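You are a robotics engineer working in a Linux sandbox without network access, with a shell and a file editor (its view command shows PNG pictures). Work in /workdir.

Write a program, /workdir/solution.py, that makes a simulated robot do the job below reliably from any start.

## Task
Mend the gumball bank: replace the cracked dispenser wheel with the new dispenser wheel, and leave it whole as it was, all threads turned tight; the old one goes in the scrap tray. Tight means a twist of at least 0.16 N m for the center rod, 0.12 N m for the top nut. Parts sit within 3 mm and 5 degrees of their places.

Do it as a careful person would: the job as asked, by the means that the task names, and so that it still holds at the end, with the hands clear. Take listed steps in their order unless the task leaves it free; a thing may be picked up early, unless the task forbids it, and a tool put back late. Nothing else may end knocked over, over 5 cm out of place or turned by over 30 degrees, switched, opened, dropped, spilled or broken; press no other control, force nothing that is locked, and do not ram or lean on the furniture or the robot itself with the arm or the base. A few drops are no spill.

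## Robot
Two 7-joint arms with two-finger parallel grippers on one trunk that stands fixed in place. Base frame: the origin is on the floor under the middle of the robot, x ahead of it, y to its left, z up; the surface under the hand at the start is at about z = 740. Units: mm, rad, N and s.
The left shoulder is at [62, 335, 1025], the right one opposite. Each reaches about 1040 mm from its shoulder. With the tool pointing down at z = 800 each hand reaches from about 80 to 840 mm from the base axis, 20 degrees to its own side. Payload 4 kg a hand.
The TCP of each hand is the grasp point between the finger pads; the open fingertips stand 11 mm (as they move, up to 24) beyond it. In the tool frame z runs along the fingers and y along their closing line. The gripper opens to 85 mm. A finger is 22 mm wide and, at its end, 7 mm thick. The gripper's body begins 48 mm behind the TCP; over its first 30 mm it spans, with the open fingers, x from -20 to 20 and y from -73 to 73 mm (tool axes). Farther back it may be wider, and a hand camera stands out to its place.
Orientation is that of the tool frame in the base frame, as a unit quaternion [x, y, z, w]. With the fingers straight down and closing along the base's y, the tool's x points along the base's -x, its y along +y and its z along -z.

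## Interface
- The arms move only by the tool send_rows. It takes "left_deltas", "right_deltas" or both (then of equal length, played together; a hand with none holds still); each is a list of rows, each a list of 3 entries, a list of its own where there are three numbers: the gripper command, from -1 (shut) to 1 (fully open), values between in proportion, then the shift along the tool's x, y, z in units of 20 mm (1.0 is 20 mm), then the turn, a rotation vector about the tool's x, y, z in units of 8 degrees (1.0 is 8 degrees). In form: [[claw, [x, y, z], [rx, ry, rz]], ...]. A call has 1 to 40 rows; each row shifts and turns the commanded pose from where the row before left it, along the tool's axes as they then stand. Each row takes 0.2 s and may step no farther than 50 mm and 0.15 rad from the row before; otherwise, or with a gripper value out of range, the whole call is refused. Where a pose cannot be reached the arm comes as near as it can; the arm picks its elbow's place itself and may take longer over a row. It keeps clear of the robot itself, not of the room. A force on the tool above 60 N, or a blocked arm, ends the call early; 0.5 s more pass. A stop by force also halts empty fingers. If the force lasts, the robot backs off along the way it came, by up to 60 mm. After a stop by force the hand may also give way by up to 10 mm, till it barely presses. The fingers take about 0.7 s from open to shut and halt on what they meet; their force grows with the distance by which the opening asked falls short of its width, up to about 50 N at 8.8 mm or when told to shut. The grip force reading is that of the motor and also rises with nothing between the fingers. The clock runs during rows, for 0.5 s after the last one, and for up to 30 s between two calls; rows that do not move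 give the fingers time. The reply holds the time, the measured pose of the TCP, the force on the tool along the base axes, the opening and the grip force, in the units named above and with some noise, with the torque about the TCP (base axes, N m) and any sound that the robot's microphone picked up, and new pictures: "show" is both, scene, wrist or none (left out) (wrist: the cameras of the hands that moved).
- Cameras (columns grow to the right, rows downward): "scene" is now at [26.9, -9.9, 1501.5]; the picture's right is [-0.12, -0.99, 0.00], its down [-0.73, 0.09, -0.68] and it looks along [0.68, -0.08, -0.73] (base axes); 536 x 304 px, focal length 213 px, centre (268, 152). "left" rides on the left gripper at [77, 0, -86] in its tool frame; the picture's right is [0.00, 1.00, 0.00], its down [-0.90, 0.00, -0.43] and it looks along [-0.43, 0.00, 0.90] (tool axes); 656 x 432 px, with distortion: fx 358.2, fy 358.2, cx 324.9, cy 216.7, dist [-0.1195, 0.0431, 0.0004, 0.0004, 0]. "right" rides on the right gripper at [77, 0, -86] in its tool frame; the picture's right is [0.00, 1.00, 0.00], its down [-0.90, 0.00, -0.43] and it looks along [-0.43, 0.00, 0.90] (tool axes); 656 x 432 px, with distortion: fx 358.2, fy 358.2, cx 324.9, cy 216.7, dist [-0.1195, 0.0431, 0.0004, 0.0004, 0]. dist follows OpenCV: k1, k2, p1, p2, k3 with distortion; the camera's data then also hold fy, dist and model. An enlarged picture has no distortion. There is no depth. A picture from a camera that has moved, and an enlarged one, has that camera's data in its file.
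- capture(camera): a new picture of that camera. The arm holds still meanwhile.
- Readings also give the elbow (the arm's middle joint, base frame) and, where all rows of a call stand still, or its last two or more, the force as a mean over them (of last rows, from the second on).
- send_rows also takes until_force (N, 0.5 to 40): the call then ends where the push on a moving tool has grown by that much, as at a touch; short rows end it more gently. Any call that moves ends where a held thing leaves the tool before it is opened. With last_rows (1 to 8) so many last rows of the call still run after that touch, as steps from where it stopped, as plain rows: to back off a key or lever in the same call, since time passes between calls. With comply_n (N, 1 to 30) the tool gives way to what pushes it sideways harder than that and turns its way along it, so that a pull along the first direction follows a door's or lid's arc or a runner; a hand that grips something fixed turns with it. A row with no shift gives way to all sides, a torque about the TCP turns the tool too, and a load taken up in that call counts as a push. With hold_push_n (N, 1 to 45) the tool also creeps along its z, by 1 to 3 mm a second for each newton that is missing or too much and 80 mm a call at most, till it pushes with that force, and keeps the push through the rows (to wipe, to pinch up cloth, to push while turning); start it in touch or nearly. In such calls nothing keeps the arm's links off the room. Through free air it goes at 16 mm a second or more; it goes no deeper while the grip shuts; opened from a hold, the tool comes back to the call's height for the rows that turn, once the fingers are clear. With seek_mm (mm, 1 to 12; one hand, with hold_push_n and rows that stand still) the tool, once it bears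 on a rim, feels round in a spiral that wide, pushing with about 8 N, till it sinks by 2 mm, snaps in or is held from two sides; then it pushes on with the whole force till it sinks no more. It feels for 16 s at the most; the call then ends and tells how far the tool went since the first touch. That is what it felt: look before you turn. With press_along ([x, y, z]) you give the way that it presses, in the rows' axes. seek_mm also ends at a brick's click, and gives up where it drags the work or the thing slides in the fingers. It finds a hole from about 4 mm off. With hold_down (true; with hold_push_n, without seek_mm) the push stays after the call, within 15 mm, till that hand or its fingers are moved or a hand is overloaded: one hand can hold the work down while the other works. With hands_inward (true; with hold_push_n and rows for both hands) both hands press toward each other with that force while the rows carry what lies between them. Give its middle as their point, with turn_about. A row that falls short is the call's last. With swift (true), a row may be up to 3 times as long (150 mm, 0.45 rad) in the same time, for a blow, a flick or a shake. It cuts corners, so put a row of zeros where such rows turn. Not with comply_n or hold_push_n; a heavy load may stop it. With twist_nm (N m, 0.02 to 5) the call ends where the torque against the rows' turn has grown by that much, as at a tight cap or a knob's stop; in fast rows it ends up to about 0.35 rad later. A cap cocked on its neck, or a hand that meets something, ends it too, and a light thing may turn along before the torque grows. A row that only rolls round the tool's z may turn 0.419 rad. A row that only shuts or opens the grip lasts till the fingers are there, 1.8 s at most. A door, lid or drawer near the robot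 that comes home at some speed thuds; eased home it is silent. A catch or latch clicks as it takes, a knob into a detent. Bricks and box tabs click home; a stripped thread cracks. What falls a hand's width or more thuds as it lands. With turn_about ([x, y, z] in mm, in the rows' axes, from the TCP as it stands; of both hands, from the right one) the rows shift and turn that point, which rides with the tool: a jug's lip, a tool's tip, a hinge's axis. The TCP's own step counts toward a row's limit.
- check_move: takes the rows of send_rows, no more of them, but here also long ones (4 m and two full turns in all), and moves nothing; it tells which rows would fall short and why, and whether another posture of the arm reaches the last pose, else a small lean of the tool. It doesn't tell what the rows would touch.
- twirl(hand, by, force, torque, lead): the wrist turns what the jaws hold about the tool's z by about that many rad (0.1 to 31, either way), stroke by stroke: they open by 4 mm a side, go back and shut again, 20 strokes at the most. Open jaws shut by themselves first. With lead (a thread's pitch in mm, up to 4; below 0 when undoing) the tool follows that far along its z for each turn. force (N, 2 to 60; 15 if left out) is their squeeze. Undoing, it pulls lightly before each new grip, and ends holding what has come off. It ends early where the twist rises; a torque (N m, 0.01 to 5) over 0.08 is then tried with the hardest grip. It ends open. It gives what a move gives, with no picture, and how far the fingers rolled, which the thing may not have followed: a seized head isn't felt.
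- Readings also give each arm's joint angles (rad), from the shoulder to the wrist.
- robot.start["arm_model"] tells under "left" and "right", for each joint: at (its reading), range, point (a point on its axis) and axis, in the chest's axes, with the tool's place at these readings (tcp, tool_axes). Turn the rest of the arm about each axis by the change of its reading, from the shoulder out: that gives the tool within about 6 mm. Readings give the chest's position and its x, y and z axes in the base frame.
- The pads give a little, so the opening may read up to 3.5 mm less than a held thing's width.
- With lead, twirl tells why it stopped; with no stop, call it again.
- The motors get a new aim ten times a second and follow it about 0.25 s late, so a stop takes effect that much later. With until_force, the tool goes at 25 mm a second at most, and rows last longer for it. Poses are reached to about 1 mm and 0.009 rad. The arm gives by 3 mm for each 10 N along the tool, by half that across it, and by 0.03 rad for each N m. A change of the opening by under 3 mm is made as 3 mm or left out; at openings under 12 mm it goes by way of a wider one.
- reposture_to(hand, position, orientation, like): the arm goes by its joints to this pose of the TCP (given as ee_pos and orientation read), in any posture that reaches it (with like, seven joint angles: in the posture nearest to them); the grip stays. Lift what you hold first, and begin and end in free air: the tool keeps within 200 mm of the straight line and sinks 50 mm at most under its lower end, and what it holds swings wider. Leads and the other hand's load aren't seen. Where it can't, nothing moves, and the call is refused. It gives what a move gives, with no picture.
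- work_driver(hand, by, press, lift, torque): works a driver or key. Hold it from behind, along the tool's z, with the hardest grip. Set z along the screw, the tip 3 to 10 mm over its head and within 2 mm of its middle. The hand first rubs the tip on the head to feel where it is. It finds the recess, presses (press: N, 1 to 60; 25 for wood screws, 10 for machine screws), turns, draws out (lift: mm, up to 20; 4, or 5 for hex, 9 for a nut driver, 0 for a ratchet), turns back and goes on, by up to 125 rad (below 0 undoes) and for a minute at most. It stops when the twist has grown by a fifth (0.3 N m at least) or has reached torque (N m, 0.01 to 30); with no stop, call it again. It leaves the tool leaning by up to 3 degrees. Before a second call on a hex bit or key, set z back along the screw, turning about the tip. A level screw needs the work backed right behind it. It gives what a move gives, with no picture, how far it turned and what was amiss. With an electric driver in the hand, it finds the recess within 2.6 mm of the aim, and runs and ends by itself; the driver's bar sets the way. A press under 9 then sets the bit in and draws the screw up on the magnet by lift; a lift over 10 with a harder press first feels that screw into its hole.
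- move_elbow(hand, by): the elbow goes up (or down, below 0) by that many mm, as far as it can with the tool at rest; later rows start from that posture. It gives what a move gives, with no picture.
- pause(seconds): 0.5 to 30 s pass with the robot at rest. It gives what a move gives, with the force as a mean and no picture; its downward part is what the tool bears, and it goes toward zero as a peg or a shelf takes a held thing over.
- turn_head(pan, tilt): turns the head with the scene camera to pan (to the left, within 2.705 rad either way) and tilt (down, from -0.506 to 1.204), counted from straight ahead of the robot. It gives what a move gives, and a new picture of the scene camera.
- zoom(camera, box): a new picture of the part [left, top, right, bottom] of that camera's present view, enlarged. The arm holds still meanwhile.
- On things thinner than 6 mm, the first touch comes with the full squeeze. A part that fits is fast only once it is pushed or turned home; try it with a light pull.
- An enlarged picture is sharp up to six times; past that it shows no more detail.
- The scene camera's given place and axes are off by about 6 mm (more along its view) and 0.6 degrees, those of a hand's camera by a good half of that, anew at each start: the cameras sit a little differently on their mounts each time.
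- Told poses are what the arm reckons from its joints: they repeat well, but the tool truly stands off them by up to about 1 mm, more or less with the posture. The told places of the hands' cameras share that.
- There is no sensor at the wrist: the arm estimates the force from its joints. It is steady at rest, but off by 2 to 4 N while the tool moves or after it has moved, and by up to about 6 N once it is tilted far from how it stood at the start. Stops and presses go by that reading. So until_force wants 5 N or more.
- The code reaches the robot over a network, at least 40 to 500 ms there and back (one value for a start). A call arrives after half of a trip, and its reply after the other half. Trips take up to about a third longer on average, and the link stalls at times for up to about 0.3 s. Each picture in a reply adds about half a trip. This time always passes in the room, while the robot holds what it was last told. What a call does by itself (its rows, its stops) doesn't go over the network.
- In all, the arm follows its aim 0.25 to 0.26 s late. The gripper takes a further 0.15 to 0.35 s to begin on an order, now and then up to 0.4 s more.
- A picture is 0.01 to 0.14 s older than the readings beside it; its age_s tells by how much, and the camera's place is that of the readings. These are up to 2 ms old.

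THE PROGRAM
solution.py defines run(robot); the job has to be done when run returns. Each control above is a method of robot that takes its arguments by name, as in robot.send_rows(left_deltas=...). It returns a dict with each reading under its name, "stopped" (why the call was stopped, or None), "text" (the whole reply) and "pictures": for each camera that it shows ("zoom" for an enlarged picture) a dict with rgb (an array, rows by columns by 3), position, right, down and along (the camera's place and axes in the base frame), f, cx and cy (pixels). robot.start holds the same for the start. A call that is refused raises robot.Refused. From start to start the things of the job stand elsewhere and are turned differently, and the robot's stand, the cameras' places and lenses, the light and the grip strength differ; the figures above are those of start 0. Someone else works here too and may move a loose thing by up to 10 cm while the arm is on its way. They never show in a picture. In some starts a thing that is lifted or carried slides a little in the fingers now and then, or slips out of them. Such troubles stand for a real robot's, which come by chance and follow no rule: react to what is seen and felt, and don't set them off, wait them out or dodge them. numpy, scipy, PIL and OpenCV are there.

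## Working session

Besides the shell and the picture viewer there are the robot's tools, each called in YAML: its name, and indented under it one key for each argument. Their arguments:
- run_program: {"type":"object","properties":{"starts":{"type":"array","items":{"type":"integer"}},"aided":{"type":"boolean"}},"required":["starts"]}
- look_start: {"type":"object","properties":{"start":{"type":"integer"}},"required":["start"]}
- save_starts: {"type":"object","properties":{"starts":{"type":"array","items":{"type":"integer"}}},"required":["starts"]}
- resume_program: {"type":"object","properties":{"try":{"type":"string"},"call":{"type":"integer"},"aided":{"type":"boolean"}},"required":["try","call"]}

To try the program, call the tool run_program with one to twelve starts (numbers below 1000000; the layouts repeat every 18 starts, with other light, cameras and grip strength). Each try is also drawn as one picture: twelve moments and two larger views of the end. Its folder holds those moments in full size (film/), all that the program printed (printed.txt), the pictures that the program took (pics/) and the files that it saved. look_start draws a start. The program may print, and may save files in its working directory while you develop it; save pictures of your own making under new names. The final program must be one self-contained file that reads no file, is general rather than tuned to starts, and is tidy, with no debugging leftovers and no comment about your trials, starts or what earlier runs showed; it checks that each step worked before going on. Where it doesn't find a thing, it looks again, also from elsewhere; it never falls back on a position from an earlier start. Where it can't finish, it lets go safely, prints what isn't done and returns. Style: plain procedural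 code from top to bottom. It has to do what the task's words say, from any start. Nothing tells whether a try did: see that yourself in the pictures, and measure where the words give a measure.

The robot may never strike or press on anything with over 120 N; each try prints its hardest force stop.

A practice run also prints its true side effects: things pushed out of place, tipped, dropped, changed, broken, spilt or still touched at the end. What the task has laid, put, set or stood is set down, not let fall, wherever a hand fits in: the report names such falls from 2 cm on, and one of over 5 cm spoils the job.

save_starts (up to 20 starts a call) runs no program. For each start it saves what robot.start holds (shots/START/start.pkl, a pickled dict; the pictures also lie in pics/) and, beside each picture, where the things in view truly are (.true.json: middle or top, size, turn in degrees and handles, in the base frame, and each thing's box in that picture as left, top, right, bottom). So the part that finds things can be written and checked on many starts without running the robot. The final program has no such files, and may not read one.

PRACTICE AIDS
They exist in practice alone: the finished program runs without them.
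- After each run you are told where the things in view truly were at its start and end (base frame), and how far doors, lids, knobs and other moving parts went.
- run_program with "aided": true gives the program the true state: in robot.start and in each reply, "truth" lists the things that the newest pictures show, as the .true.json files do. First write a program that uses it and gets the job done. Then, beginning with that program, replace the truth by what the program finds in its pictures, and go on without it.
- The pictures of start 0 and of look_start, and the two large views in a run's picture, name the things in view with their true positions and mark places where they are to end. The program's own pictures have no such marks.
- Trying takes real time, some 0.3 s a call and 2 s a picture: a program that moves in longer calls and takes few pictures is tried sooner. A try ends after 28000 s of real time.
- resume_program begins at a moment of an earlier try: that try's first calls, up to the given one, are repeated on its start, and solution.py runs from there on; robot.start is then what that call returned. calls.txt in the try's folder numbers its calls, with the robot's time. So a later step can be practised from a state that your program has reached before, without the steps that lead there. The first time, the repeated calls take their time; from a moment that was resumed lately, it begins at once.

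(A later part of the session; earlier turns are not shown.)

run_program:
  starts: [0,2,3,4,5,6,7,8,9,12,13,14]
  aided: true

```text
start 0: the program ran to its end; ended at 96 s after 69 calls; force stops 0; side effects: none; picture: runs/011_start0/film.png
truly, at the start (base frame, mm): new dispenser wheel middle [608.0, -255.0, 750.0], turned -27.0 degrees; baffle cone middle [625.0, -100.0, 849.0], turned -90.0 degrees; stirrer star middle [625.0, -100.0, 863.0], turned -90.0 degrees; clear globe middle [625.0, -100.0, 884.0], turned -90.0 degrees; neck collar middle [625.0, -100.0, 937.0], turned -90.0 degrees; domed lid middle [625.0, -100.0, 949.0], turned -90.0 degrees; center rod middle [625.0, -100.0, 918.0], turned -90.0 degrees; top nut middle [625.0, -100.0, 967.0], turned -90.0 degrees; cracked dispenser wheel middle [625.0, -100.0, 832.0], turned -90.0 degrees; scrap top [745.0, 245.0, 744.0], turned -84.0 degrees; gumball bank stand middle [624.0, -100.0, 810.0], turned -90.0 degrees
truly, at the end (base frame, mm): new dispenser wheel middle [330.0, -100.0, 750.0], turned -23.0 degrees; baffle cone middle [625.0, -100.0, 849.0], turned -90.0 degrees; stirrer star middle [625.0, -100.0, 863.0], turned -90.0 degrees; clear globe middle [625.0, -100.0, 884.0], turned -90.0 degrees; neck collar middle [625.0, -100.0, 937.0], turned -90.0 degrees; domed lid middle [625.0, -100.0, 949.0], turned -90.0 degrees; center rod middle [625.0, -100.0, 918.0], turned -90.0 degrees; top nut middle [625.0, -100.0, 967.0], turned -90.0 degrees; cracked dispenser wheel middle [625.0, -100.0, 832.0], turned -90.0 degrees; scrap top [745.0, 245.0, 744.0], turned -84.0 degrees; gumball bank stand middle [624.0, -100.0, 810.0], turned -90.0 degrees
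0, 0, [867.0, 887.0])
carried t 48.2 [329.2, -200.4, 900.6] [0.707, 0.707, 0.001, -0.004] F [-0.9, -0.7, -0.6] T [0.26, -0.09, -0.09] w 24.1 gf 32.0
    truth new dispenser wheel ([329.0, -200.0, 877.0], -23.0, 1, [867.0, 888.0])
   stopped: stopped in row 8 (right hand): the force on the tool changed by as much as was asked; the commanded pose now lies on the row's line, as far along as the tool got
down t 51.9 [330.3, -199.7, 773.1] [0.707, 0.707, -0.001, 0.0] F [-1.7, 0.4, 0.8] T [-0.07, -0.17, -0.05] w 24.1 gf 32.3
    truth new dispenser wheel ([330.0, -199.0, 750.0], -23.0, 0, [740.0, 760.0])
grip t 62.3 [329.6, -199.2, 773.5] [0.71, 0.705, 0.0, -0.001] F [-2.7, 0.6, -0.4] T [-0.04, -0.25, -0.04] w 24.1 gf 28.5
    truth new dispenser wheel ([330.0, -199.0, 750.0], -23.0, 0, [740.0, 760.0])
up t 64.6 [330.5, -200.6, 900.5] [0.706, 0.708, 0.001, -0.001] F [-2.2, -0.2, -1.4] T [0.0, -0.22, -0.17] w 24.1 gf 29.0
    truth new dispenser wheel ([331.0, -200.0, 877.0], -23.0, 0, [867.0, 887.0])
carried t 67.0 [379.4, -380.4, 899.7] [0.706, 0.708, 0.001, -0.001] F [-1.0, 0.7, -0.5] T [0.01, -0.11, -0.01] w 24.1 gf 29.6
    truth new dispenser wheel ([380.0, -380.0, 876.0], -23.0, 0, [866.0, 886.0])
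   stopped: stopped in row 10 (right hand): the force on the tool changed by as much as was asked; the commanded pose now lies on the row's line, as far along as the tool got
down t 70.9 [380.4, -379.5, 773.7] [0.707, 0.708, 0.001, -0.001] F [-2.3, 0.1, 0.3] T [0.0, -0.27, -0.07] w 24.1 gf 29.9
    truth new dispenser wheel ([381.0, -380.0, 750.0], -23.0, 0, [740.0, 760.0])
grip t 82.3 [380.3, -379.5, 773.0] [0.707, 0.707, 0.001, -0.001] F [-1.4, 1.0, -0.2] T [-0.16, -0.19, 0.01] w 24.1 gf 29.9
    truth new dispenser wheel ([381.0, -380.0, 750.0], -23.0, 0, [740.0, 760.0])
up t 84.6 [380.5, -379.9, 900.4] [0.707, 0.708, 0.001, -0.001] F [-2.9, -0.3, -0.2] T [0.09, -0.46, -0.22] w 24.1 gf 30.1
    truth new dispenser wheel ([381.0, -380.0, 877.0], -23.0, 0, [867.0, 887.0])
carried t 87.8 [329.9, -100.1, 898.5] [0.707, 0.708, 0.0, 0.0] F [-1.5, 0.0, -1.0] T [-0.06, -0.29, -0.24] w 24.1 gf 29.4
    truth new dispenser wheel ([330.0, -100.0, 875.0], -23.0, 0, [865.0, 885.0])
   stopped: stopped in row 9 (right hand): the force on the tool changed by as much as was asked; the commanded pose now lies on the row's line, as far along as the tool got
down t 91.6 [330.4, -100.2, 773.0] [0.707, 0.707, 0.001, -0.001] F [-2.9, 0.7, 0.9] T [-0.08, -0.29, 0.18] w 24.1 gf 29.7

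start 2: the program ran to its end; ended at 98 s after 69 calls; force stops 0; side effects: none; picture: runs/011_start2/film.png
truly, at the start (base frame, mm): new dispenser wheel middle [657.0, -210.0, 750.0], turned 171.0 degrees; baffle cone middle [625.0, 0.0, 849.0], turned -90.0 degrees; stirrer star middle [625.0, 0.0, 863.0], turned -90.0 degrees; clear globe middle [625.0, 0.0, 884.0], turned -90.0 degrees; neck collar middle [625.0, 0.0, 937.0], turned -90.0 degrees; domed lid middle [625.0, 0.0, 949.0], turned -90.0 degrees; center rod middle [625.0, 0.0, 918.0], turned -90.0 degrees; top nut middle [625.0, 0.0, 967.0], turned -90.0 degrees; cracked dispenser wheel middle [625.0, 0.0, 832.0], turned -90.0 degrees; scrap top [800.0, 286.0, 744.0], turned -101.0 degrees; gumball bank stand middle [624.0, 0.0, 810.0], turned -90.0 degrees
truly, at the end (base frame, mm): new dispenser wheel middle [330.0, -101.0, 750.0], turned 170.0 degrees; baffle cone middle [625.0, 0.0, 849.0], turned -90.0 degrees; stirrer star middle [625.0, 0.0, 863.0], turned -90.0 degrees; clear globe middle [625.0, 0.0, 884.0], turned -90.0 degrees; neck collar middle [625.0, 0.0, 937.0], turned -90.0 degrees; domed lid middle [625.0, 0.0, 949.0], turned -90.0 degrees; center rod middle [625.0, 0.0, 918.0], turned -90.0 degrees; top nut middle [625.0, 0.0, 967.0], turned -90.0 degrees; cracked dispenser wheel middle [625.0, 0.0, 832.0], turned -90.0 degrees; scrap top [800.0, 286.0, 744.0], turned -101.0 degrees; gumball bank stand middle [624.0, 0.0, 810.0], turned -90.0 degrees
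 -210.0, 877.0], 170.0, 1, [866.0, 887.0])
carried t 46.8 [329.3, -199.0, 898.5] [0.707, 0.707, 0.003, -0.001] F [1.6, -0.6, 0.4] T [0.24, 0.22, 0.11] w 25.5 gf 48.3
    truth new dispenser wheel ([330.0, -199.0, 876.0], 170.0, 0, [866.0, 886.0])
   stopped: stopped in row 9 (right hand): the force on the tool changed by as much as was asked; the commanded pose now lies on the row's line, as far along as the tool got
down t 50.7 [330.2, -200.2, 772.9] [0.708, 0.706, 0.001, 0.001] F [0.4, -0.9, 2.7] T [-0.07, -0.02, 0.13] w 25.5 gf 48.5
    truth new dispenser wheel ([331.0, -200.0, 750.0], 170.0, 0, [740.0, 760.0])
grip t 61.9 [330.0, -199.8, 773.8] [0.708, 0.707, -0.001, -0.002] F [0.1, -1.1, 1.5] T [0.23, 0.01, -0.06] w 25.5 gf 48.6
    truth new dispenser wheel ([330.0, -200.0, 750.0], 170.0, 0, [740.0, 760.0])
up t 64.2 [329.3, -200.4, 900.4] [0.708, 0.706, 0.001, -0.001] F [0.1, -0.4, -1.2] T [0.02, 0.15, 0.03] w 25.5 gf 49.0
    truth new dispenser wheel ([330.0, -201.0, 876.0], 170.0, 0, [866.0, 887.0])
carried t 66.6 [380.9, -380.0, 899.8] [0.707, 0.707, 0.0, 0.0] F [-0.1, 1.5, -0.1] T [-0.26, 0.06, -0.02] w 25.5 gf 48.4
    truth new dispenser wheel ([382.0, -381.0, 876.0], 170.0, 0, [866.0, 886.0])
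   stopped: stopped in row 7 (right hand): the force on the tool changed by as much as was asked; the commanded pose now lies on the row's line, as far along as the tool got
down t 70.1 [379.5, -379.9, 774.0] [0.707, 0.707, -0.001, 0.0] F [-0.3, -0.4, 3.1] T [0.07, 0.14, 0.07] w 25.5 gf 48.6
    truth new dispenser wheel ([380.0, -381.0, 750.0], 170.0, 0, [740.0, 760.0])
grip t 83.1 [380.2, -380.1, 773.4] [0.709, 0.705, 0.0, 0.0] F [0.4, 0.0, 1.7] T [0.09, -0.06, -0.01] w 25.5 gf 48.8
    truth new dispenser wheel ([381.0, -381.0, 750.0], 170.0, 0, [740.0, 760.0])
up t 85.4 [380.6, -380.1, 900.5] [0.706, 0.708, 0.001, 0.001] F [0.1, -0.2, -0.8] T [0.04, -0.02, -0.05] w 25.5 gf 49.0
    truth new dispenser wheel ([382.0, -381.0, 877.0], 170.0, 0, [867.0, 887.0])
carried t 89.3 [328.9, -100.7, 900.3] [0.706, 0.708, 0.002, -0.001] F [0.8, -2.3, 0.5] T [0.33, 0.16, -0.11] w 25.5 gf 49.2
    truth new dispenser wheel ([329.0, -101.0, 877.0], 170.0, 0, [867.0, 887.0])
   stopped: stopped in row 9 (right hand): the force on the tool changed by as much as was asked; the commanded pose now lies on the row's line, as far along as the tool got
down t 93.2 [329.8, -100.9, 773.4] [0.708, 0.707, -0.001, 0.001] F [0.1, 0.0, 3.2] T [-0.11, -0.15, -0.1] w 25.5 gf 49.5

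start 3: the program ran to its end; ended at 93 s after 69 calls; force stops 0; side effects: none; picture: runs/011_start3/film.png
truly, at the start (base frame, mm): new dispenser wheel middle [480.0, -462.0, 750.0], turned -133.0 degrees; baffle cone middle [575.0, -150.0, 849.0], turned -90.0 degrees; stirrer star middle [575.0, -150.0, 863.0], turned -90.0 degrees; clear globe middle [575.0, -150.0, 884.0], turned -90.0 degrees; neck collar middle [575.0, -150.0, 937.0], turned -90.0 degrees; domed lid middle [575.0, -150.0, 949.0], turned -90.0 degrees; center rod middle [575.0, -150.0, 918.0], turned -90.0 degrees; top nut middle [575.0, -150.0, 967.0], turned -90.0 degrees; cracked dispenser wheel middle [575.0, -150.0, 832.0], turned -90.0 degrees; scrap top [614.0, 245.0, 744.0], turned -125.0 degrees; gumball bank stand middle [574.0, -150.0, 810.0], turned -90.0 degrees; scrap tray middle [614.0, 245.0, 755.0], turned -125.0 degrees
truly, at the end (base frame, mm): new dispenser wheel middle [331.0, -100.0, 750.0], turned -133.0 degrees; baffle cone middle [575.0, -150.0, 849.0], turned -90.0 degrees; stirrer star middle [575.0, -150.0, 863.0], turned -90.0 degrees; clear globe middle [575.0, -150.0, 884.0], turned -90.0 degrees; neck collar middle [575.0, -150.0, 937.0], turned -90.0 degrees; domed lid middle [575.0, -150.0, 949.0], turned -90.0 degrees; center rod middle [575.0, -150.0, 918.0], turned -90.0 degrees; top nut middle [575.0, -150.0, 967.0], turned -90.0 degrees; cracked dispenser wheel middle [575.0, -150.0, 832.0], turned -90.0 degrees; scrap top [614.0, 245.0, 744.0], turned -125.0 degrees; gumball bank stand middle [574.0, -150.0, 810.0], turned -90.0 degrees; gumball bank leaflet middle [809.0, -401.0, 873.0], turned -77.0 degrees
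3.0, 877.0], -133.0, 1, [867.0, 888.0])
carried t 47.1 [330.9, -199.1, 899.8] [0.705, 0.709, 0.001, -0.001] F [2.4, -0.9, 0.4] T [0.27, 0.19, 0.06] w 26.0 gf 42.0
    truth new dispenser wheel ([331.0, -199.0, 876.0], -133.0, 1, [866.0, 887.0])
   stopped: stopped in row 8 (right hand): the force on the tool changed by as much as was asked; the commanded pose now lies on the row's line, as far along as the tool got
down t 50.8 [330.6, -199.8, 773.4] [0.709, 0.705, 0.0, -0.001] F [0.5, 0.0, 1.5] T [-0.05, 0.13, 0.17] w 26.0 gf 41.9
    truth new dispenser wheel ([331.0, -200.0, 750.0], -133.0, 0, [740.0, 760.0])
grip t 60.7 [329.8, -200.0, 773.2] [0.708, 0.706, -0.001, -0.001] F [0.7, 0.8, 1.3] T [-0.07, -0.01, 0.22] w 26.0 gf 34.9
    truth new dispenser wheel ([330.0, -200.0, 750.0], -133.0, 0, [740.0, 760.0])
up t 63.0 [329.6, -200.1, 899.6] [0.705, 0.709, 0.003, -0.001] F [0.7, 1.7, -1.5] T [-0.26, 0.14, 0.0] w 26.0 gf 34.2
    truth new dispenser wheel ([330.0, -200.0, 876.0], -132.0, 0, [866.0, 887.0])
carried t 65.4 [379.9, -379.8, 901.3] [0.708, 0.707, -0.002, 0.002] F [1.2, 2.0, -0.5] T [-0.34, 0.05, -0.07] w 26.0 gf 34.8
    truth new dispenser wheel ([380.0, -380.0, 878.0], -133.0, 0, [868.0, 888.0])
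   stopped: stopped in row 8 (right hand): the force on the tool changed by as much as was asked; the commanded pose now lies on the row's line, as far along as the tool got
down t 69.2 [378.5, -380.0, 773.1] [0.708, 0.706, 0.0, 0.0] F [1.1, 0.4, 1.4] T [-0.2, 0.25, 0.23] w 26.0 gf 34.2
    truth new dispenser wheel ([380.0, -380.0, 750.0], -133.0, 0, [740.0, 760.0])
grip t 79.1 [380.4, -380.4, 773.6] [0.707, 0.708, 0.001, 0.004] F [1.6, 0.7, 1.6] T [-0.05, 0.18, 0.08] w 26.0 gf 34.1
    truth new dispenser wheel ([381.0, -380.0, 750.0], -133.0, 0, [740.0, 760.0])
up t 81.4 [380.0, -380.5, 899.8] [0.707, 0.707, 0.001, 0.002] F [0.4, 1.8, -2.1] T [-0.22, 0.13, -0.21] w 26.0 gf 34.5
    truth new dispenser wheel ([380.0, -380.0, 876.0], -133.0, 0, [866.0, 887.0])
carried t 84.7 [329.8, -98.7, 900.6] [0.707, 0.707, -0.001, -0.003] F [2.3, -1.0, -0.2] T [0.21, 0.09, 0.05] w 26.0 gf 34.0
    truth new dispenser wheel ([330.0, -99.0, 877.0], -133.0, 1, [867.0, 888.0])
   stopped: stopped in row 8 (right hand): the force on the tool changed by as much as was asked; the commanded pose now lies on the row's line, as far along as the tool got
down t 88.4 [331.1, -100.0, 773.6] [0.707, 0.707, -0.001, 0.001] F [1.8, 1.2, 2.4] T [-0.25, 0.08, 0.1] w 26.0 gf 34.4

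start 4: the program ran to its end; ended at 103 s after 69 calls; force stops 0; side effects: none; picture: runs/011_start4/film.png
truly, at the start (base frame, mm): new dispenser wheel middle [665.0, -183.0, 750.0], turned 139.0 degrees; baffle cone middle [625.0, 0.0, 849.0], turned -90.0 degrees; stirrer star middle [625.0, 0.0, 863.0], turned -90.0 degrees; clear globe middle [625.0, 0.0, 884.0], turned -90.0 degrees; neck collar middle [625.0, 0.0, 937.0], turned -90.0 degrees; domed lid middle [625.0, 0.0, 949.0], turned -90.0 degrees; center rod middle [625.0, 0.0, 918.0], turned -90.0 degrees; top nut middle [625.0, 0.0, 967.0], turned -90.0 degrees; cracked dispenser wheel middle [625.0, 0.0, 832.0], turned -90.0 degrees; scrap top [624.0, 316.0, 744.0], turned -87.0 degrees
truly, at the end (base frame, mm): new dispenser wheel middle [330.0, -100.0, 750.0], turned 140.0 degrees; baffle cone middle [625.0, 0.0, 849.0], turned -90.0 degrees; stirrer star middle [625.0, 0.0, 863.0], turned -90.0 degrees; clear globe middle [625.0, 0.0, 884.0], turned -90.0 degrees; neck collar middle [625.0, 0.0, 937.0], turned -90.0 degrees; domed lid middle [625.0, 0.0, 949.0], turned -90.0 degrees; center rod middle [625.0, 0.0, 918.0], turned -90.0 degrees; top nut middle [625.0, 0.0, 967.0], turned -90.0 degrees; cracked dispenser wheel middle [625.0, 0.0, 832.0], turned -90.0 degrees; scrap top [624.0, 316.0, 744.0], turned -87.0 degrees; gumball bank stand middle [625.0, 0.0, 810.0], turned -90.0 degrees
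0, 0, [866.0, 886.0])
carried t 49.4 [330.1, -200.1, 900.4] [0.708, 0.706, -0.001, 0.001] F [-0.6, 0.1, -0.5] T [0.01, 0.13, -0.19] w 26.0 gf 40.5
    truth new dispenser wheel ([330.0, -200.0, 877.0], 139.0, 1, [866.0, 887.0])
   stopped: stopped in row 9 (right hand): the force on the tool changed by as much as was asked; the commanded pose now lies on the row's line, as far along as the tool got
down t 53.5 [329.5, -200.1, 773.5] [0.705, 0.709, 0.001, -0.001] F [-0.4, -0.2, -1.9] T [0.0, 0.06, -0.07] w 26.0 gf 40.2
    truth new dispenser wheel ([329.0, -200.0, 750.0], 139.0, 0, [740.0, 760.0])
grip t 64.7 [329.9, -199.7, 773.9] [0.707, 0.708, 0.001, -0.001] F [0.1, -1.1, -0.7] T [0.31, -0.12, 0.16] w 26.0 gf 32.9
    truth new dispenser wheel ([329.0, -200.0, 750.0], 139.0, 0, [740.0, 760.0])
up t 67.1 [329.3, -200.3, 899.9] [0.707, 0.708, 0.001, -0.001] F [-0.7, -2.3, -1.1] T [0.28, -0.01, -0.04] w 26.0 gf 32.8
    truth new dispenser wheel ([329.0, -200.0, 876.0], 139.0, 0, [866.0, 886.0])
carried t 69.8 [380.0, -380.6, 899.5] [0.709, 0.705, -0.001, 0.001] F [0.6, -1.5, -2.7] T [0.31, 0.14, -0.04] w 26.0 gf 33.0
    truth new dispenser wheel ([379.0, -380.0, 875.0], 139.0, 0, [865.0, 886.0])
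   stopped: stopped in row 10 (right hand): the force on the tool changed by as much as was asked; the commanded pose now lies on the row's line, as far along as the tool got
down t 73.9 [380.2, -379.3, 773.8] [0.706, 0.708, 0.002, -0.002] F [0.8, -0.9, -1.8] T [0.04, 0.24, -0.03] w 26.0 gf 32.8
    truth new dispenser wheel ([379.0, -379.0, 750.0], 139.0, 0, [740.0, 760.0])
grip t 87.9 [379.7, -379.9, 772.8] [0.709, 0.705, 0.001, -0.002] F [-0.1, -1.7, -1.3] T [0.19, 0.14, 0.12] w 26.0 gf 40.0
    truth new dispenser wheel ([379.0, -379.0, 750.0], 139.0, 0, [740.0, 760.0])
up t 90.3 [380.8, -379.9, 900.5] [0.706, 0.708, -0.002, 0.002] F [0.5, 0.8, -2.1] T [-0.01, 0.09, -0.19] w 26.0 gf 39.9
    truth new dispenser wheel ([380.0, -379.0, 877.0], 140.0, 1, [867.0, 888.0])
carried t 93.7 [329.9, -99.9, 901.0] [0.706, 0.708, 0.002, -0.002] F [0.6, -1.5, -4.6] T [0.34, -0.02, -0.09] w 26.0 gf 40.8
    truth new dispenser wheel ([329.0, -99.0, 878.0], 140.0, 0, [868.0, 888.0])
   stopped: stopped in row 10 (right hand): the force on the tool changed by as much as was asked; the commanded pose now lies on the row's line, as far along as the tool got
down t 97.9 [330.2, -100.2, 772.7] [0.707, 0.707, -0.001, -0.001] F [1.4, -1.2, -0.1] T [0.1, 0.36, 0.02] w 26.0 gf 40.4

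start 5: the program ran to its end; ended at 127 s after 69 calls; force stops 0; side effects: none; picture: runs/011_start5/film.png
truly, at the start (base frame, mm): new dispenser wheel middle [516.0, -416.0, 750.0], turned -59.0 degrees; baffle cone middle [575.0, -100.0, 849.0], turned -90.0 degrees; stirrer star middle [575.0, -100.0, 863.0], turned -90.0 degrees; clear globe middle [575.0, -100.0, 884.0], turned -90.0 degrees; neck collar middle [575.0, -100.0, 937.0], turned -90.0 degrees; domed lid middle [575.0, -100.0, 949.0], turned -90.0 degrees; center rod middle [575.0, -100.0, 918.0], turned -90.0 degrees; top nut middle [575.0, -100.0, 967.0], turned -90.0 degrees; cracked dispenser wheel middle [575.0, -100.0, 832.0], turned -90.0 degrees; scrap top [636.0, 140.0, 744.0], turned -80.0 degrees; scrap tray middle [636.0, 140.0, 755.0], turned -80.0 degrees; gumball bank stand middle [574.0, -100.0, 810.0], turned -90.0 degrees
truly, at the end (base frame, mm): new dispenser wheel middle [330.0, -98.0, 750.0], turned -66.0 degrees; baffle cone middle [575.0, -100.0, 849.0], turned -90.0 degrees; stirrer star middle [575.0, -100.0, 863.0], turned -90.0 degrees; clear globe middle [575.0, -100.0, 884.0], turned -90.0 degrees; neck collar middle [575.0, -100.0, 937.0], turned -90.0 degrees; domed lid middle [575.0, -100.0, 949.0], turned -90.0 degrees; center rod middle [575.0, -100.0, 918.0], turned -90.0 degrees; top nut middle [575.0, -100.0, 967.0], turned -90.0 degrees; cracked dispenser wheel middle [575.0, -100.0, 832.0], turned -90.0 degrees; scrap top [636.0, 140.0, 744.0], turned -80.0 degrees; gumball bank stand middle [574.0, -100.0, 810.0], turned -90.0 degrees
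l ([516.0, -416.0, 876.0], -58.0, 0, [866.0, 886.0])
carried t 61.7 [330.4, -199.4, 898.8] [0.705, 0.709, -0.001, 0.001] F [2.6, -0.4, -0.8] T [-0.12, 0.23, 0.02] w 25.3 gf 29.2
    truth new dispenser wheel ([330.0, -199.0, 875.0], -58.0, 0, [865.0, 885.0])
   stopped: stopped in row 10 (right hand): the force on the tool changed by as much as was asked; the commanded pose now lies on the row's line, as far along as the tool got
down t 66.9 [330.8, -199.7, 773.6] [0.709, 0.705, -0.001, 0.0] F [2.3, 1.4, -0.7] T [-0.15, 0.38, 0.33] w 25.3 gf 29.3
    truth new dispenser wheel ([331.0, -199.0, 750.0], -59.0, 0, [740.0, 760.0])
grip t 80.1 [331.0, -200.4, 773.4] [0.706, 0.708, 0.0, -0.004] F [1.5, 0.4, -0.1] T [-0.11, 0.25, 0.08] w 25.3 gf 31.7
    truth new dispenser wheel ([331.0, -199.0, 750.0], -59.0, 0, [740.0, 760.0])
up t 83.8 [329.2, -200.0, 900.3] [0.708, 0.706, 0.001, 0.001] F [0.9, -0.1, -0.2] T [-0.15, 0.22, 0.19] w 24.3 gf 23.7
    truth new dispenser wheel ([329.0, -199.0, 877.0], -65.0, 0, [866.0, 887.0])
carried t 87.3 [380.9, -379.9, 900.4] [0.705, 0.709, 0.0, 0.003] F [1.9, 0.5, 0.3] T [-0.09, 0.51, 0.13] w 24.3 gf 23.1
    truth new dispenser wheel ([381.0, -379.0, 877.0], -65.0, 1, [867.0, 888.0])
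   stopped: stopped in row 9 (right hand): the force on the tool changed by as much as was asked; the commanded pose now lies on the row's line, as far along as the tool got
down t 92.4 [379.8, -379.7, 773.5] [0.707, 0.707, 0.0, -0.001] F [0.7, -0.7, 1.1] T [0.09, 0.08, 0.1] w 24.3 gf 22.9
    truth new dispenser wheel ([380.0, -379.0, 750.0], -66.0, 0, [740.0, 760.0])
grip t 108.0 [380.2, -380.2, 773.3] [0.705, 0.709, 0.0, 0.002] F [2.1, -1.2, 1.2] T [0.12, 0.4, 0.25] w 23.9 gf 23.7
    truth new dispenser wheel ([380.0, -379.0, 750.0], -66.0, 0, [740.0, 760.0])
up t 112.0 [379.7, -380.2, 899.3] [0.708, 0.706, 0.001, -0.003] F [1.7, 0.5, -0.6] T [-0.09, 0.26, 0.05] w 23.9 gf 23.7
    truth new dispenser wheel ([380.0, -378.0, 876.0], -66.0, 1, [865.0, 886.0])
carried t 116.1 [329.7, -99.7, 899.9] [0.708, 0.706, 0.001, 0.003] F [1.9, -2.1, 0.0] T [0.33, 0.2, 0.12] w 23.9 gf 23.5
    truth new dispenser wheel ([330.0, -99.0, 877.0], -66.0, 0, [866.0, 887.0])
   stopped: stopped in row 9 (right hand): the force on the tool changed by as much as was asked; the commanded pose now lies on the row's line, as far along as the tool got
down t 121.3 [329.6, -99.6, 773.4] [0.707, 0.707, 0.0, -0.001] F [1.4, -1.1, 1.5] T [-0.11, 0.18, 0.11] w 23.9 gf 24.0

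start 6: the program ran to its end; ended at 94 s after 69 calls; force stops 0; side effects: none; picture: runs/011_start6/film.png
truly, at the start (base frame, mm): new dispenser wheel middle [600.0, -291.0, 750.0], turned 11.0 degrees; baffle cone middle [625.0, 0.0, 849.0], turned -90.0 degrees; stirrer star middle [625.0, 0.0, 863.0], turned -90.0 degrees; clear globe middle [625.0, 0.0, 884.0], turned -90.0 degrees; neck collar middle [625.0, 0.0, 937.0], turned -90.0 degrees; domed lid middle [625.0, 0.0, 949.0], turned -90.0 degrees; center rod middle [625.0, 0.0, 918.0], turned -90.0 degrees; top nut middle [625.0, 0.0, 967.0], turned -90.0 degrees; cracked dispenser wheel middle [625.0, 0.0, 832.0], turned -90.0 degrees; scrap top [575.0, 250.0, 744.0], turned -114.0 degrees; gumball bank stand middle [624.0, 0.0, 810.0], turned -90.0 degrees
truly, at the end (base frame, mm): new dispenser wheel middle [329.0, -100.0, 750.0], turned 11.0 degrees; baffle cone middle [625.0, 0.0, 849.0], turned -90.0 degrees; stirrer star middle [625.0, 0.0, 863.0], turned -90.0 degrees; clear globe middle [625.0, 0.0, 884.0], turned -90.0 degrees; neck collar middle [625.0, 0.0, 937.0], turned -90.0 degrees; domed lid middle [625.0, 0.0, 949.0], turned -90.0 degrees; center rod middle [625.0, 0.0, 918.0], turned -90.0 degrees; top nut middle [625.0, 0.0, 967.0], turned -90.0 degrees; cracked dispenser wheel middle [625.0, 0.0, 832.0], turned -90.0 degrees; scrap top [575.0, 250.0, 744.0], turned -114.0 degrees; gumball bank stand middle [624.0, 0.0, 810.0], turned -90.0 degrees; scrap tray middle [575.0, 250.0, 755.0], turned -114.0 degrees
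 ([600.0, -291.0, 876.0], 11.0, 0, [866.0, 886.0])
carried t 45.8 [329.5, -200.8, 901.0] [0.707, 0.707, 0.001, -0.001] F [1.1, -0.6, -1.3] T [0.17, 0.09, 0.0] w 25.6 gf 41.5
    truth new dispenser wheel ([330.0, -200.0, 878.0], 11.0, 0, [867.0, 888.0])
   stopped: stopped in row 9 (right hand): the force on the tool changed by as much as was asked; the commanded pose now lies on the row's line, as far along as the tool got
down t 49.5 [330.2, -199.9, 773.5] [0.708, 0.707, 0.001, -0.001] F [-0.5, 1.0, 0.9] T [-0.35, -0.04, 0.11] w 25.6 gf 41.6
    truth new dispenser wheel ([330.0, -200.0, 750.0], 11.0, 0, [740.0, 760.0])
grip t 60.5 [330.2, -200.3, 773.3] [0.705, 0.71, 0.001, -0.001] F [-1.6, -0.5, -0.4] T [0.11, -0.24, 0.2] w 25.6 gf 41.0
    truth new dispenser wheel ([330.0, -200.0, 750.0], 11.0, 0, [740.0, 760.0])
up t 62.7 [329.8, -199.1, 899.9] [0.708, 0.706, -0.001, -0.002] F [-0.5, 0.4, -1.2] T [-0.08, -0.07, -0.03] w 25.6 gf 40.8
    truth new dispenser wheel ([330.0, -198.0, 877.0], 11.0, 0, [866.0, 887.0])
carried t 65.1 [380.0, -380.5, 900.3] [0.707, 0.707, 0.0, 0.004] F [-1.6, 1.5, -0.8] T [-0.29, -0.13, 0.01] w 25.6 gf 40.9
    truth new dispenser wheel ([380.0, -380.0, 877.0], 11.0, 1, [867.0, 888.0])
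   stopped: stopped in row 9 (right hand): the force on the tool changed by as much as was asked; the commanded pose now lies on the row's line, as far along as the tool got
down t 69.0 [380.1, -379.9, 773.2] [0.708, 0.706, 0.001, -0.002] F [-0.8, 0.7, -0.3] T [-0.1, -0.03, 0.1] w 25.6 gf 40.6
    truth new dispenser wheel ([380.0, -379.0, 750.0], 11.0, 0, [740.0, 760.0])
grip t 80.8 [379.8, -379.5, 774.5] [0.706, 0.708, 0.0, 0.001] F [-1.0, -1.5, 0.9] T [0.21, -0.14, 0.06] w 25.6 gf 41.2
    truth new dispenser wheel ([379.0, -379.0, 750.0], 11.0, 0, [740.0, 760.0])
up t 83.1 [380.1, -380.8, 899.2] [0.708, 0.706, 0.0, 0.001] F [1.0, -0.6, -0.8] T [0.17, 0.18, 0.06] w 25.6 gf 41.2
    truth new dispenser wheel ([381.0, -381.0, 875.0], 11.0, 0, [864.0, 885.0])
carried t 86.3 [329.7, -99.9, 900.9] [0.706, 0.708, 0.002, 0.001] F [0.2, 0.7, -1.5] T [-0.04, 0.03, 0.09] w 25.6 gf 41.2
    truth new dispenser wheel ([330.0, -99.0, 876.0], 11.0, 0, [866.0, 887.0])
   stopped: stopped in row 8 (right hand): the force on the tool changed by as much as was asked; the commanded pose now lies on the row's line, as far along as the tool got
down t 90.0 [329.4, -99.6, 774.4] [0.707, 0.708, 0.002, -0.001] F [0.4, 0.5, 0.3] T [-0.01, 0.23, 0.1] w 25.6 gf 41.1

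start 7: the program ran to its end; ended at 123 s after 69 calls; force stops 0; side effects: none; picture: runs/011_start7/film.png
truly, at the start (base frame, mm): new dispenser wheel middle [598.0, -213.0, 750.0], turned 17.0 degrees; baffle cone middle [575.0, -50.0, 849.0], turned -90.0 degrees; stirrer star middle [575.0, -50.0, 863.0], turned -90.0 degrees; clear globe middle [575.0, -50.0, 884.0], turned -90.0 degrees; neck collar middle [575.0, -50.0, 937.0], turned -90.0 degrees; domed lid middle [575.0, -50.0, 949.0], turned -90.0 degrees; center rod middle [575.0, -50.0, 918.0], turned -90.0 degrees; top nut middle [575.0, -50.0, 967.0], turned -90.0 degrees; cracked dispenser wheel middle [575.0, -50.0, 832.0], turned -90.0 degrees; scrap top [715.0, 173.0, 744.0], turned -123.0 degrees
truly, at the end (base frame, mm): new dispenser wheel middle [330.0, -99.0, 750.0], turned 21.0 degrees; baffle cone middle [575.0, -50.0, 849.0], turned -90.0 degrees; stirrer star middle [575.0, -50.0, 863.0], turned -90.0 degrees; clear globe middle [575.0, -50.0, 884.0], turned -90.0 degrees; neck collar middle [575.0, -50.0, 937.0], turned -90.0 degrees; domed lid middle [575.0, -50.0, 949.0], turned -90.0 degrees; center rod middle [575.0, -50.0, 918.0], turned -90.0 degrees; top nut middle [575.0, -50.0, 967.0], turned -90.0 degrees; cracked dispenser wheel middle [575.0, -50.0, 832.0], turned -90.0 degrees; scrap top [715.0, 173.0, 744.0], turned -123.0 degrees; gumball bank stand middle [574.0, -50.0, 810.0], turned -90.0 degrees
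0, -212.0, 875.0], 18.0, 0, [865.0, 886.0])
carried t 58.7 [328.9, -201.7, 900.5] [0.707, 0.707, -0.001, 0.001] F [1.0, 0.4, 0.1] T [0.01, 0.19, -0.02] w 24.3 gf 30.7
    truth new dispenser wheel ([329.0, -202.0, 877.0], 19.0, 0, [866.0, 887.0])
   stopped: stopped in row 9 (right hand): the force on the tool changed by as much as was asked; the commanded pose now lies on the row's line, as far along as the tool got
down t 63.5 [330.1, -199.5, 773.9] [0.708, 0.706, 0.002, -0.002] F [-1.0, -0.5, 0.2] T [0.14, -0.11, -0.01] w 24.3 gf 30.1
    truth new dispenser wheel ([330.0, -200.0, 750.0], 19.0, 0, [740.0, 760.0])
grip t 76.6 [330.2, -199.8, 772.8] [0.708, 0.707, 0.0, 0.0] F [-0.9, 0.6, 0.8] T [-0.11, -0.11, 0.09] w 24.3 gf 30.1
    truth new dispenser wheel ([330.0, -200.0, 750.0], 19.0, 0, [740.0, 760.0])
up t 79.8 [330.1, -199.5, 901.3] [0.708, 0.707, 0.001, -0.001] F [-0.6, 1.4, -0.4] T [-0.11, -0.04, 0.1] w 24.3 gf 30.8
    truth new dispenser wheel ([330.0, -200.0, 878.0], 19.0, 0, [868.0, 888.0])
carried t 83.1 [380.0, -381.1, 900.0] [0.708, 0.706, -0.001, 0.001] F [-0.9, 0.5, -0.1] T [0.05, -0.15, 0.07] w 24.3 gf 29.7
    truth new dispenser wheel ([380.0, -381.0, 877.0], 19.0, 0, [867.0, 888.0])
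   stopped: stopped in row 9 (right hand): the force on the tool changed by as much as was asked; the commanded pose now lies on the row's line, as far along as the tool got
down t 88.0 [380.7, -379.5, 772.9] [0.704, 0.71, -0.001, 0.001] F [1.1, 0.3, 1.4] T [0.0, 0.19, 0.05] w 24.3 gf 30.2
    truth new dispenser wheel ([381.0, -379.0, 750.0], 21.0, 0, [740.0, 760.0])
grip t 104.4 [380.2, -380.2, 773.6] [0.707, 0.707, -0.001, 0.001] F [0.2, 0.9, 0.4] T [-0.07, 0.05, 0.12] w 24.3 gf 26.2
    truth new dispenser wheel ([380.0, -379.0, 750.0], 21.0, 0, [740.0, 760.0])
up t 107.3 [380.3, -379.8, 900.3] [0.707, 0.707, -0.001, 0.001] F [0.2, 0.2, -0.8] T [0.09, 0.01, 0.08] w 24.3 gf 26.9
    truth new dispenser wheel ([381.0, -379.0, 876.0], 21.0, 0, [866.0, 886.0])
carried t 112.1 [329.7, -100.9, 900.0] [0.708, 0.707, 0.0, -0.001] F [-0.6, 1.7, -1.7] T [-0.25, -0.16, 0.09] w 24.3 gf 25.9
    truth new dispenser wheel ([329.0, -100.0, 877.0], 21.0, 0, [866.0, 887.0])
   stopped: stopped in row 9 (right hand): the force on the tool changed by as much as was asked; the commanded pose now lies on the row's line, as far along as the tool got
down t 116.8 [330.1, -100.1, 773.5] [0.708, 0.707, -0.001, -0.001] F [-1.3, 0.3, 0.5] T [0.06, -0.14, -0.06] w 24.3 gf 26.5

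start 8: the program ran to its end; ended at 69 s after 50 calls; force stops 0; side effects: none; picture: runs/011_start8/film.png
truly, at the start (base frame, mm): new dispenser wheel middle [599.0, -302.0, 750.0], turned -136.0 degrees; baffle cone middle [625.0, -50.0, 849.0], turned -90.0 degrees; stirrer star middle [625.0, -50.0, 863.0], turned -90.0 degrees; clear globe middle [625.0, -50.0, 884.0], turned -90.0 degrees; neck collar middle [625.0, -50.0, 937.0], turned -90.0 degrees; domed lid middle [625.0, -50.0, 949.0], turned -90.0 degrees; center rod middle [625.0, -50.0, 918.0], turned -90.0 degrees; top nut middle [625.0, -50.0, 967.0], turned -90.0 degrees; cracked dispenser wheel middle [625.0, -50.0, 832.0], turned -90.0 degrees; scrap top [715.0, 289.0, 744.0], turned -58.0 degrees
truly, at the end (base frame, mm): new dispenser wheel middle [345.0, -252.0, 750.0], turned -158.0 degrees; baffle cone middle [625.0, -50.0, 849.0], turned -90.0 degrees; stirrer star middle [625.0, -50.0, 863.0], turned -90.0 degrees; clear globe middle [625.0, -50.0, 884.0], turned -90.0 degrees; neck collar middle [625.0, -50.0, 937.0], turned -90.0 degrees; domed lid middle [625.0, -50.0, 949.0], turned -90.0 degrees; center rod middle [625.0, -50.0, 918.0], turned -90.0 degrees; top nut middle [625.0, -50.0, 967.0], turned -90.0 degrees; cracked dispenser wheel middle [625.0, -50.0, 832.0], turned -90.0 degrees; scrap top [715.0, 289.0, 744.0], turned -58.0 degrees; gumball bank stand middle [624.0, -50.0, 810.0], turned -90.0 degrees
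8]
cal t 15.2 [625.9, -50.1, 1011.4] [0.966, -0.258, 0.003, -0.002] F [0.9, -0.6, 0.7] T [0.05, 0.19, 0.02] w 85.1 gf 0.0
[0.778, 0.99, 1.225, 0.695, -0.946, 1.806, -0.63]
cal t 18.1 [624.2, -50.0, 1012.3] [-0.572, 0.82, -0.002, -0.002] F [0.4, 0.2, 0.7] T [-0.09, 0.04, 0.13] w 85.1 gf 0.1
[0.794, 1.037, 1.395, 0.684, -1.087, 1.874, -2.005]
   stopped: stopped in row 7 (right hand): the force on the tool changed by as much as was asked; the commanded pose now lies on the row's line, as far along as the tool got
touch t 34.6 [625.3, -50.0, 1000.0] [0.708, 0.706, 0.0, 0.0] F [0.7, -0.5, 1.7] T [0.1, 0.15, -0.02] w 0.0 gf 31.9
    truth new dispenser wheel ([599.0, -302.0, 750.0], -136.0, 0, [740.0, 760.0])
grip t 43.1 [599.5, -301.7, 773.4] [0.708, 0.706, 0.001, -0.001] F [0.0, -0.7, 2.3] T [0.17, -0.01, 0.02] w 25.9 gf 34.7
    truth new dispenser wheel ([600.0, -302.0, 750.0], -136.0, 0, [740.0, 760.0])
up t 45.5 [598.3, -301.8, 900.4] [0.708, 0.706, -0.002, 0.003] F [0.2, -0.1, -0.2] T [0.03, 0.05, 0.01] w 25.9 gf 34.3
    truth new dispenser wheel ([599.0, -302.0, 877.0], -136.0, 1, [866.0, 887.0])
carried t 48.9 [329.9, -200.4, 899.9] [0.706, 0.708, 0.0, 0.0] F [1.9, -0.7, 0.2] T [0.08, 0.14, 0.09] w 25.9 gf 34.6
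    truth new dispenser wheel ([330.0, -200.0, 876.0], -139.0, 0, [866.0, 887.0])
   stopped: stopped in row 9 (right hand): the force on the tool changed by as much as was asked; the commanded pose now lies on the row's line, as far along as the tool got
down t 52.8 [330.3, -199.6, 773.4] [0.708, 0.706, 0.001, -0.001] F [0.4, -0.5, 1.2] T [0.15, 0.12, -0.04] w 25.9 gf 33.7
    truth new dispenser wheel ([331.0, -200.0, 750.0], -140.0, 0, [740.0, 760.0])
grip t 64.6 [330.1, -200.1, 774.0] [0.707, 0.707, 0.001, 0.0] F [-0.4, 0.3, 1.6] T [-0.01, -0.06, 0.06] w 25.9 gf 32.9
    truth new dispenser wheel ([331.0, -200.0, 750.0], -140.0, 0, [740.0, 760.0])
up t 67.1 [329.6, -200.0, 900.0] [0.707, 0.707, 0.0, 0.0] F [1.6, 0.2, 0.0] T [-0.11, 0.17, -0.07] w 25.9 gf 33.7
    truth new dispenser wheel ([330.0, -199.0, 876.0], -140.0, 0, [866.0, 886.0])
   stopped: stopped in row 4 (right hand): the held thing left the tool; the commanded pose is now the measured one
carried t 68.9 [353.7, -284.6, 900.0] [0.707, 0.707, 0.002, -0.002] F [1.0, 1.2, 0.5] T [-0.24, 0.11, -0.03] w 16.8 gf 0.0
    truth new dispenser wheel ([345.0, -252.0, 750.0], -158.0, 0, [740.0, 760.0])
LOST
    truth new dispenser wheel ([345.0, -252.0, 750.0], -158.0, 0, [740.0, 760.0])

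start 9: the program ran to its end; ended at 109 s after 69 calls; force stops 0; side effects: none; picture: runs/011_start9/film.png
truly, at the start (base frame, mm): new dispenser wheel middle [461.0, -313.0, 750.0], turned 147.0 degrees; baffle cone middle [625.0, -100.0, 849.0], turned -90.0 degrees; stirrer star middle [625.0, -100.0, 863.0], turned -90.0 degrees; clear globe middle [625.0, -100.0, 884.0], turned -90.0 degrees; neck collar middle [625.0, -100.0, 937.0], turned -90.0 degrees; domed lid middle [625.0, -100.0, 949.0], turned -90.0 degrees; center rod middle [625.0, -100.0, 918.0], turned -90.0 degrees; top nut middle [625.0, -100.0, 967.0], turned -90.0 degrees; cracked dispenser wheel middle [625.0, -100.0, 832.0], turned -90.0 degrees; scrap top [684.0, 301.0, 744.0], turned -75.0 degrees; gumball bank stand middle [624.0, -100.0, 810.0], turned -90.0 degrees
truly, at the end (base frame, mm): new dispenser wheel middle [331.0, -100.0, 750.0], turned 148.0 degrees; baffle cone middle [625.0, -100.0, 849.0], turned -90.0 degrees; stirrer star middle [625.0, -100.0, 863.0], turned -90.0 degrees; clear globe middle [625.0, -100.0, 884.0], turned -90.0 degrees; neck collar middle [625.0, -100.0, 937.0], turned -90.0 degrees; domed lid middle [625.0, -100.0, 949.0], turned -90.0 degrees; center rod middle [625.0, -100.0, 918.0], turned -90.0 degrees; top nut middle [625.0, -100.0, 967.0], turned -90.0 degrees; cracked dispenser wheel middle [625.0, -100.0, 832.0], turned -90.0 degrees; scrap top [684.0, 301.0, 744.0], turned -75.0 degrees; gumball bank stand middle [625.0, -100.0, 810.0], turned -90.0 degrees
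, 877.0], 147.0, 0, [867.0, 888.0])
carried t 52.7 [330.3, -200.9, 899.3] [0.707, 0.707, 0.0, 0.0] F [1.0, -1.7, -1.6] T [0.08, -0.03, 0.11] w 25.2 gf 29.5
    truth new dispenser wheel ([330.0, -200.0, 876.0], 147.0, 0, [866.0, 886.0])
   stopped: stopped in row 9 (right hand): the force on the tool changed by as much as was asked; the commanded pose now lies on the row's line, as far along as the tool got
down t 57.3 [329.9, -199.6, 773.2] [0.707, 0.707, -0.001, -0.001] F [0.7, -1.2, 0.4] T [0.18, 0.11, 0.04] w 25.2 gf 28.7
    truth new dispenser wheel ([330.0, -199.0, 750.0], 147.0, 0, [740.0, 760.0])
grip t 69.6 [330.6, -199.9, 773.6] [0.705, 0.709, -0.001, -0.001] F [1.1, 0.2, -0.8] T [-0.08, 0.24, 0.02] w 25.2 gf 29.6
    truth new dispenser wheel ([331.0, -199.0, 750.0], 148.0, 0, [740.0, 760.0])
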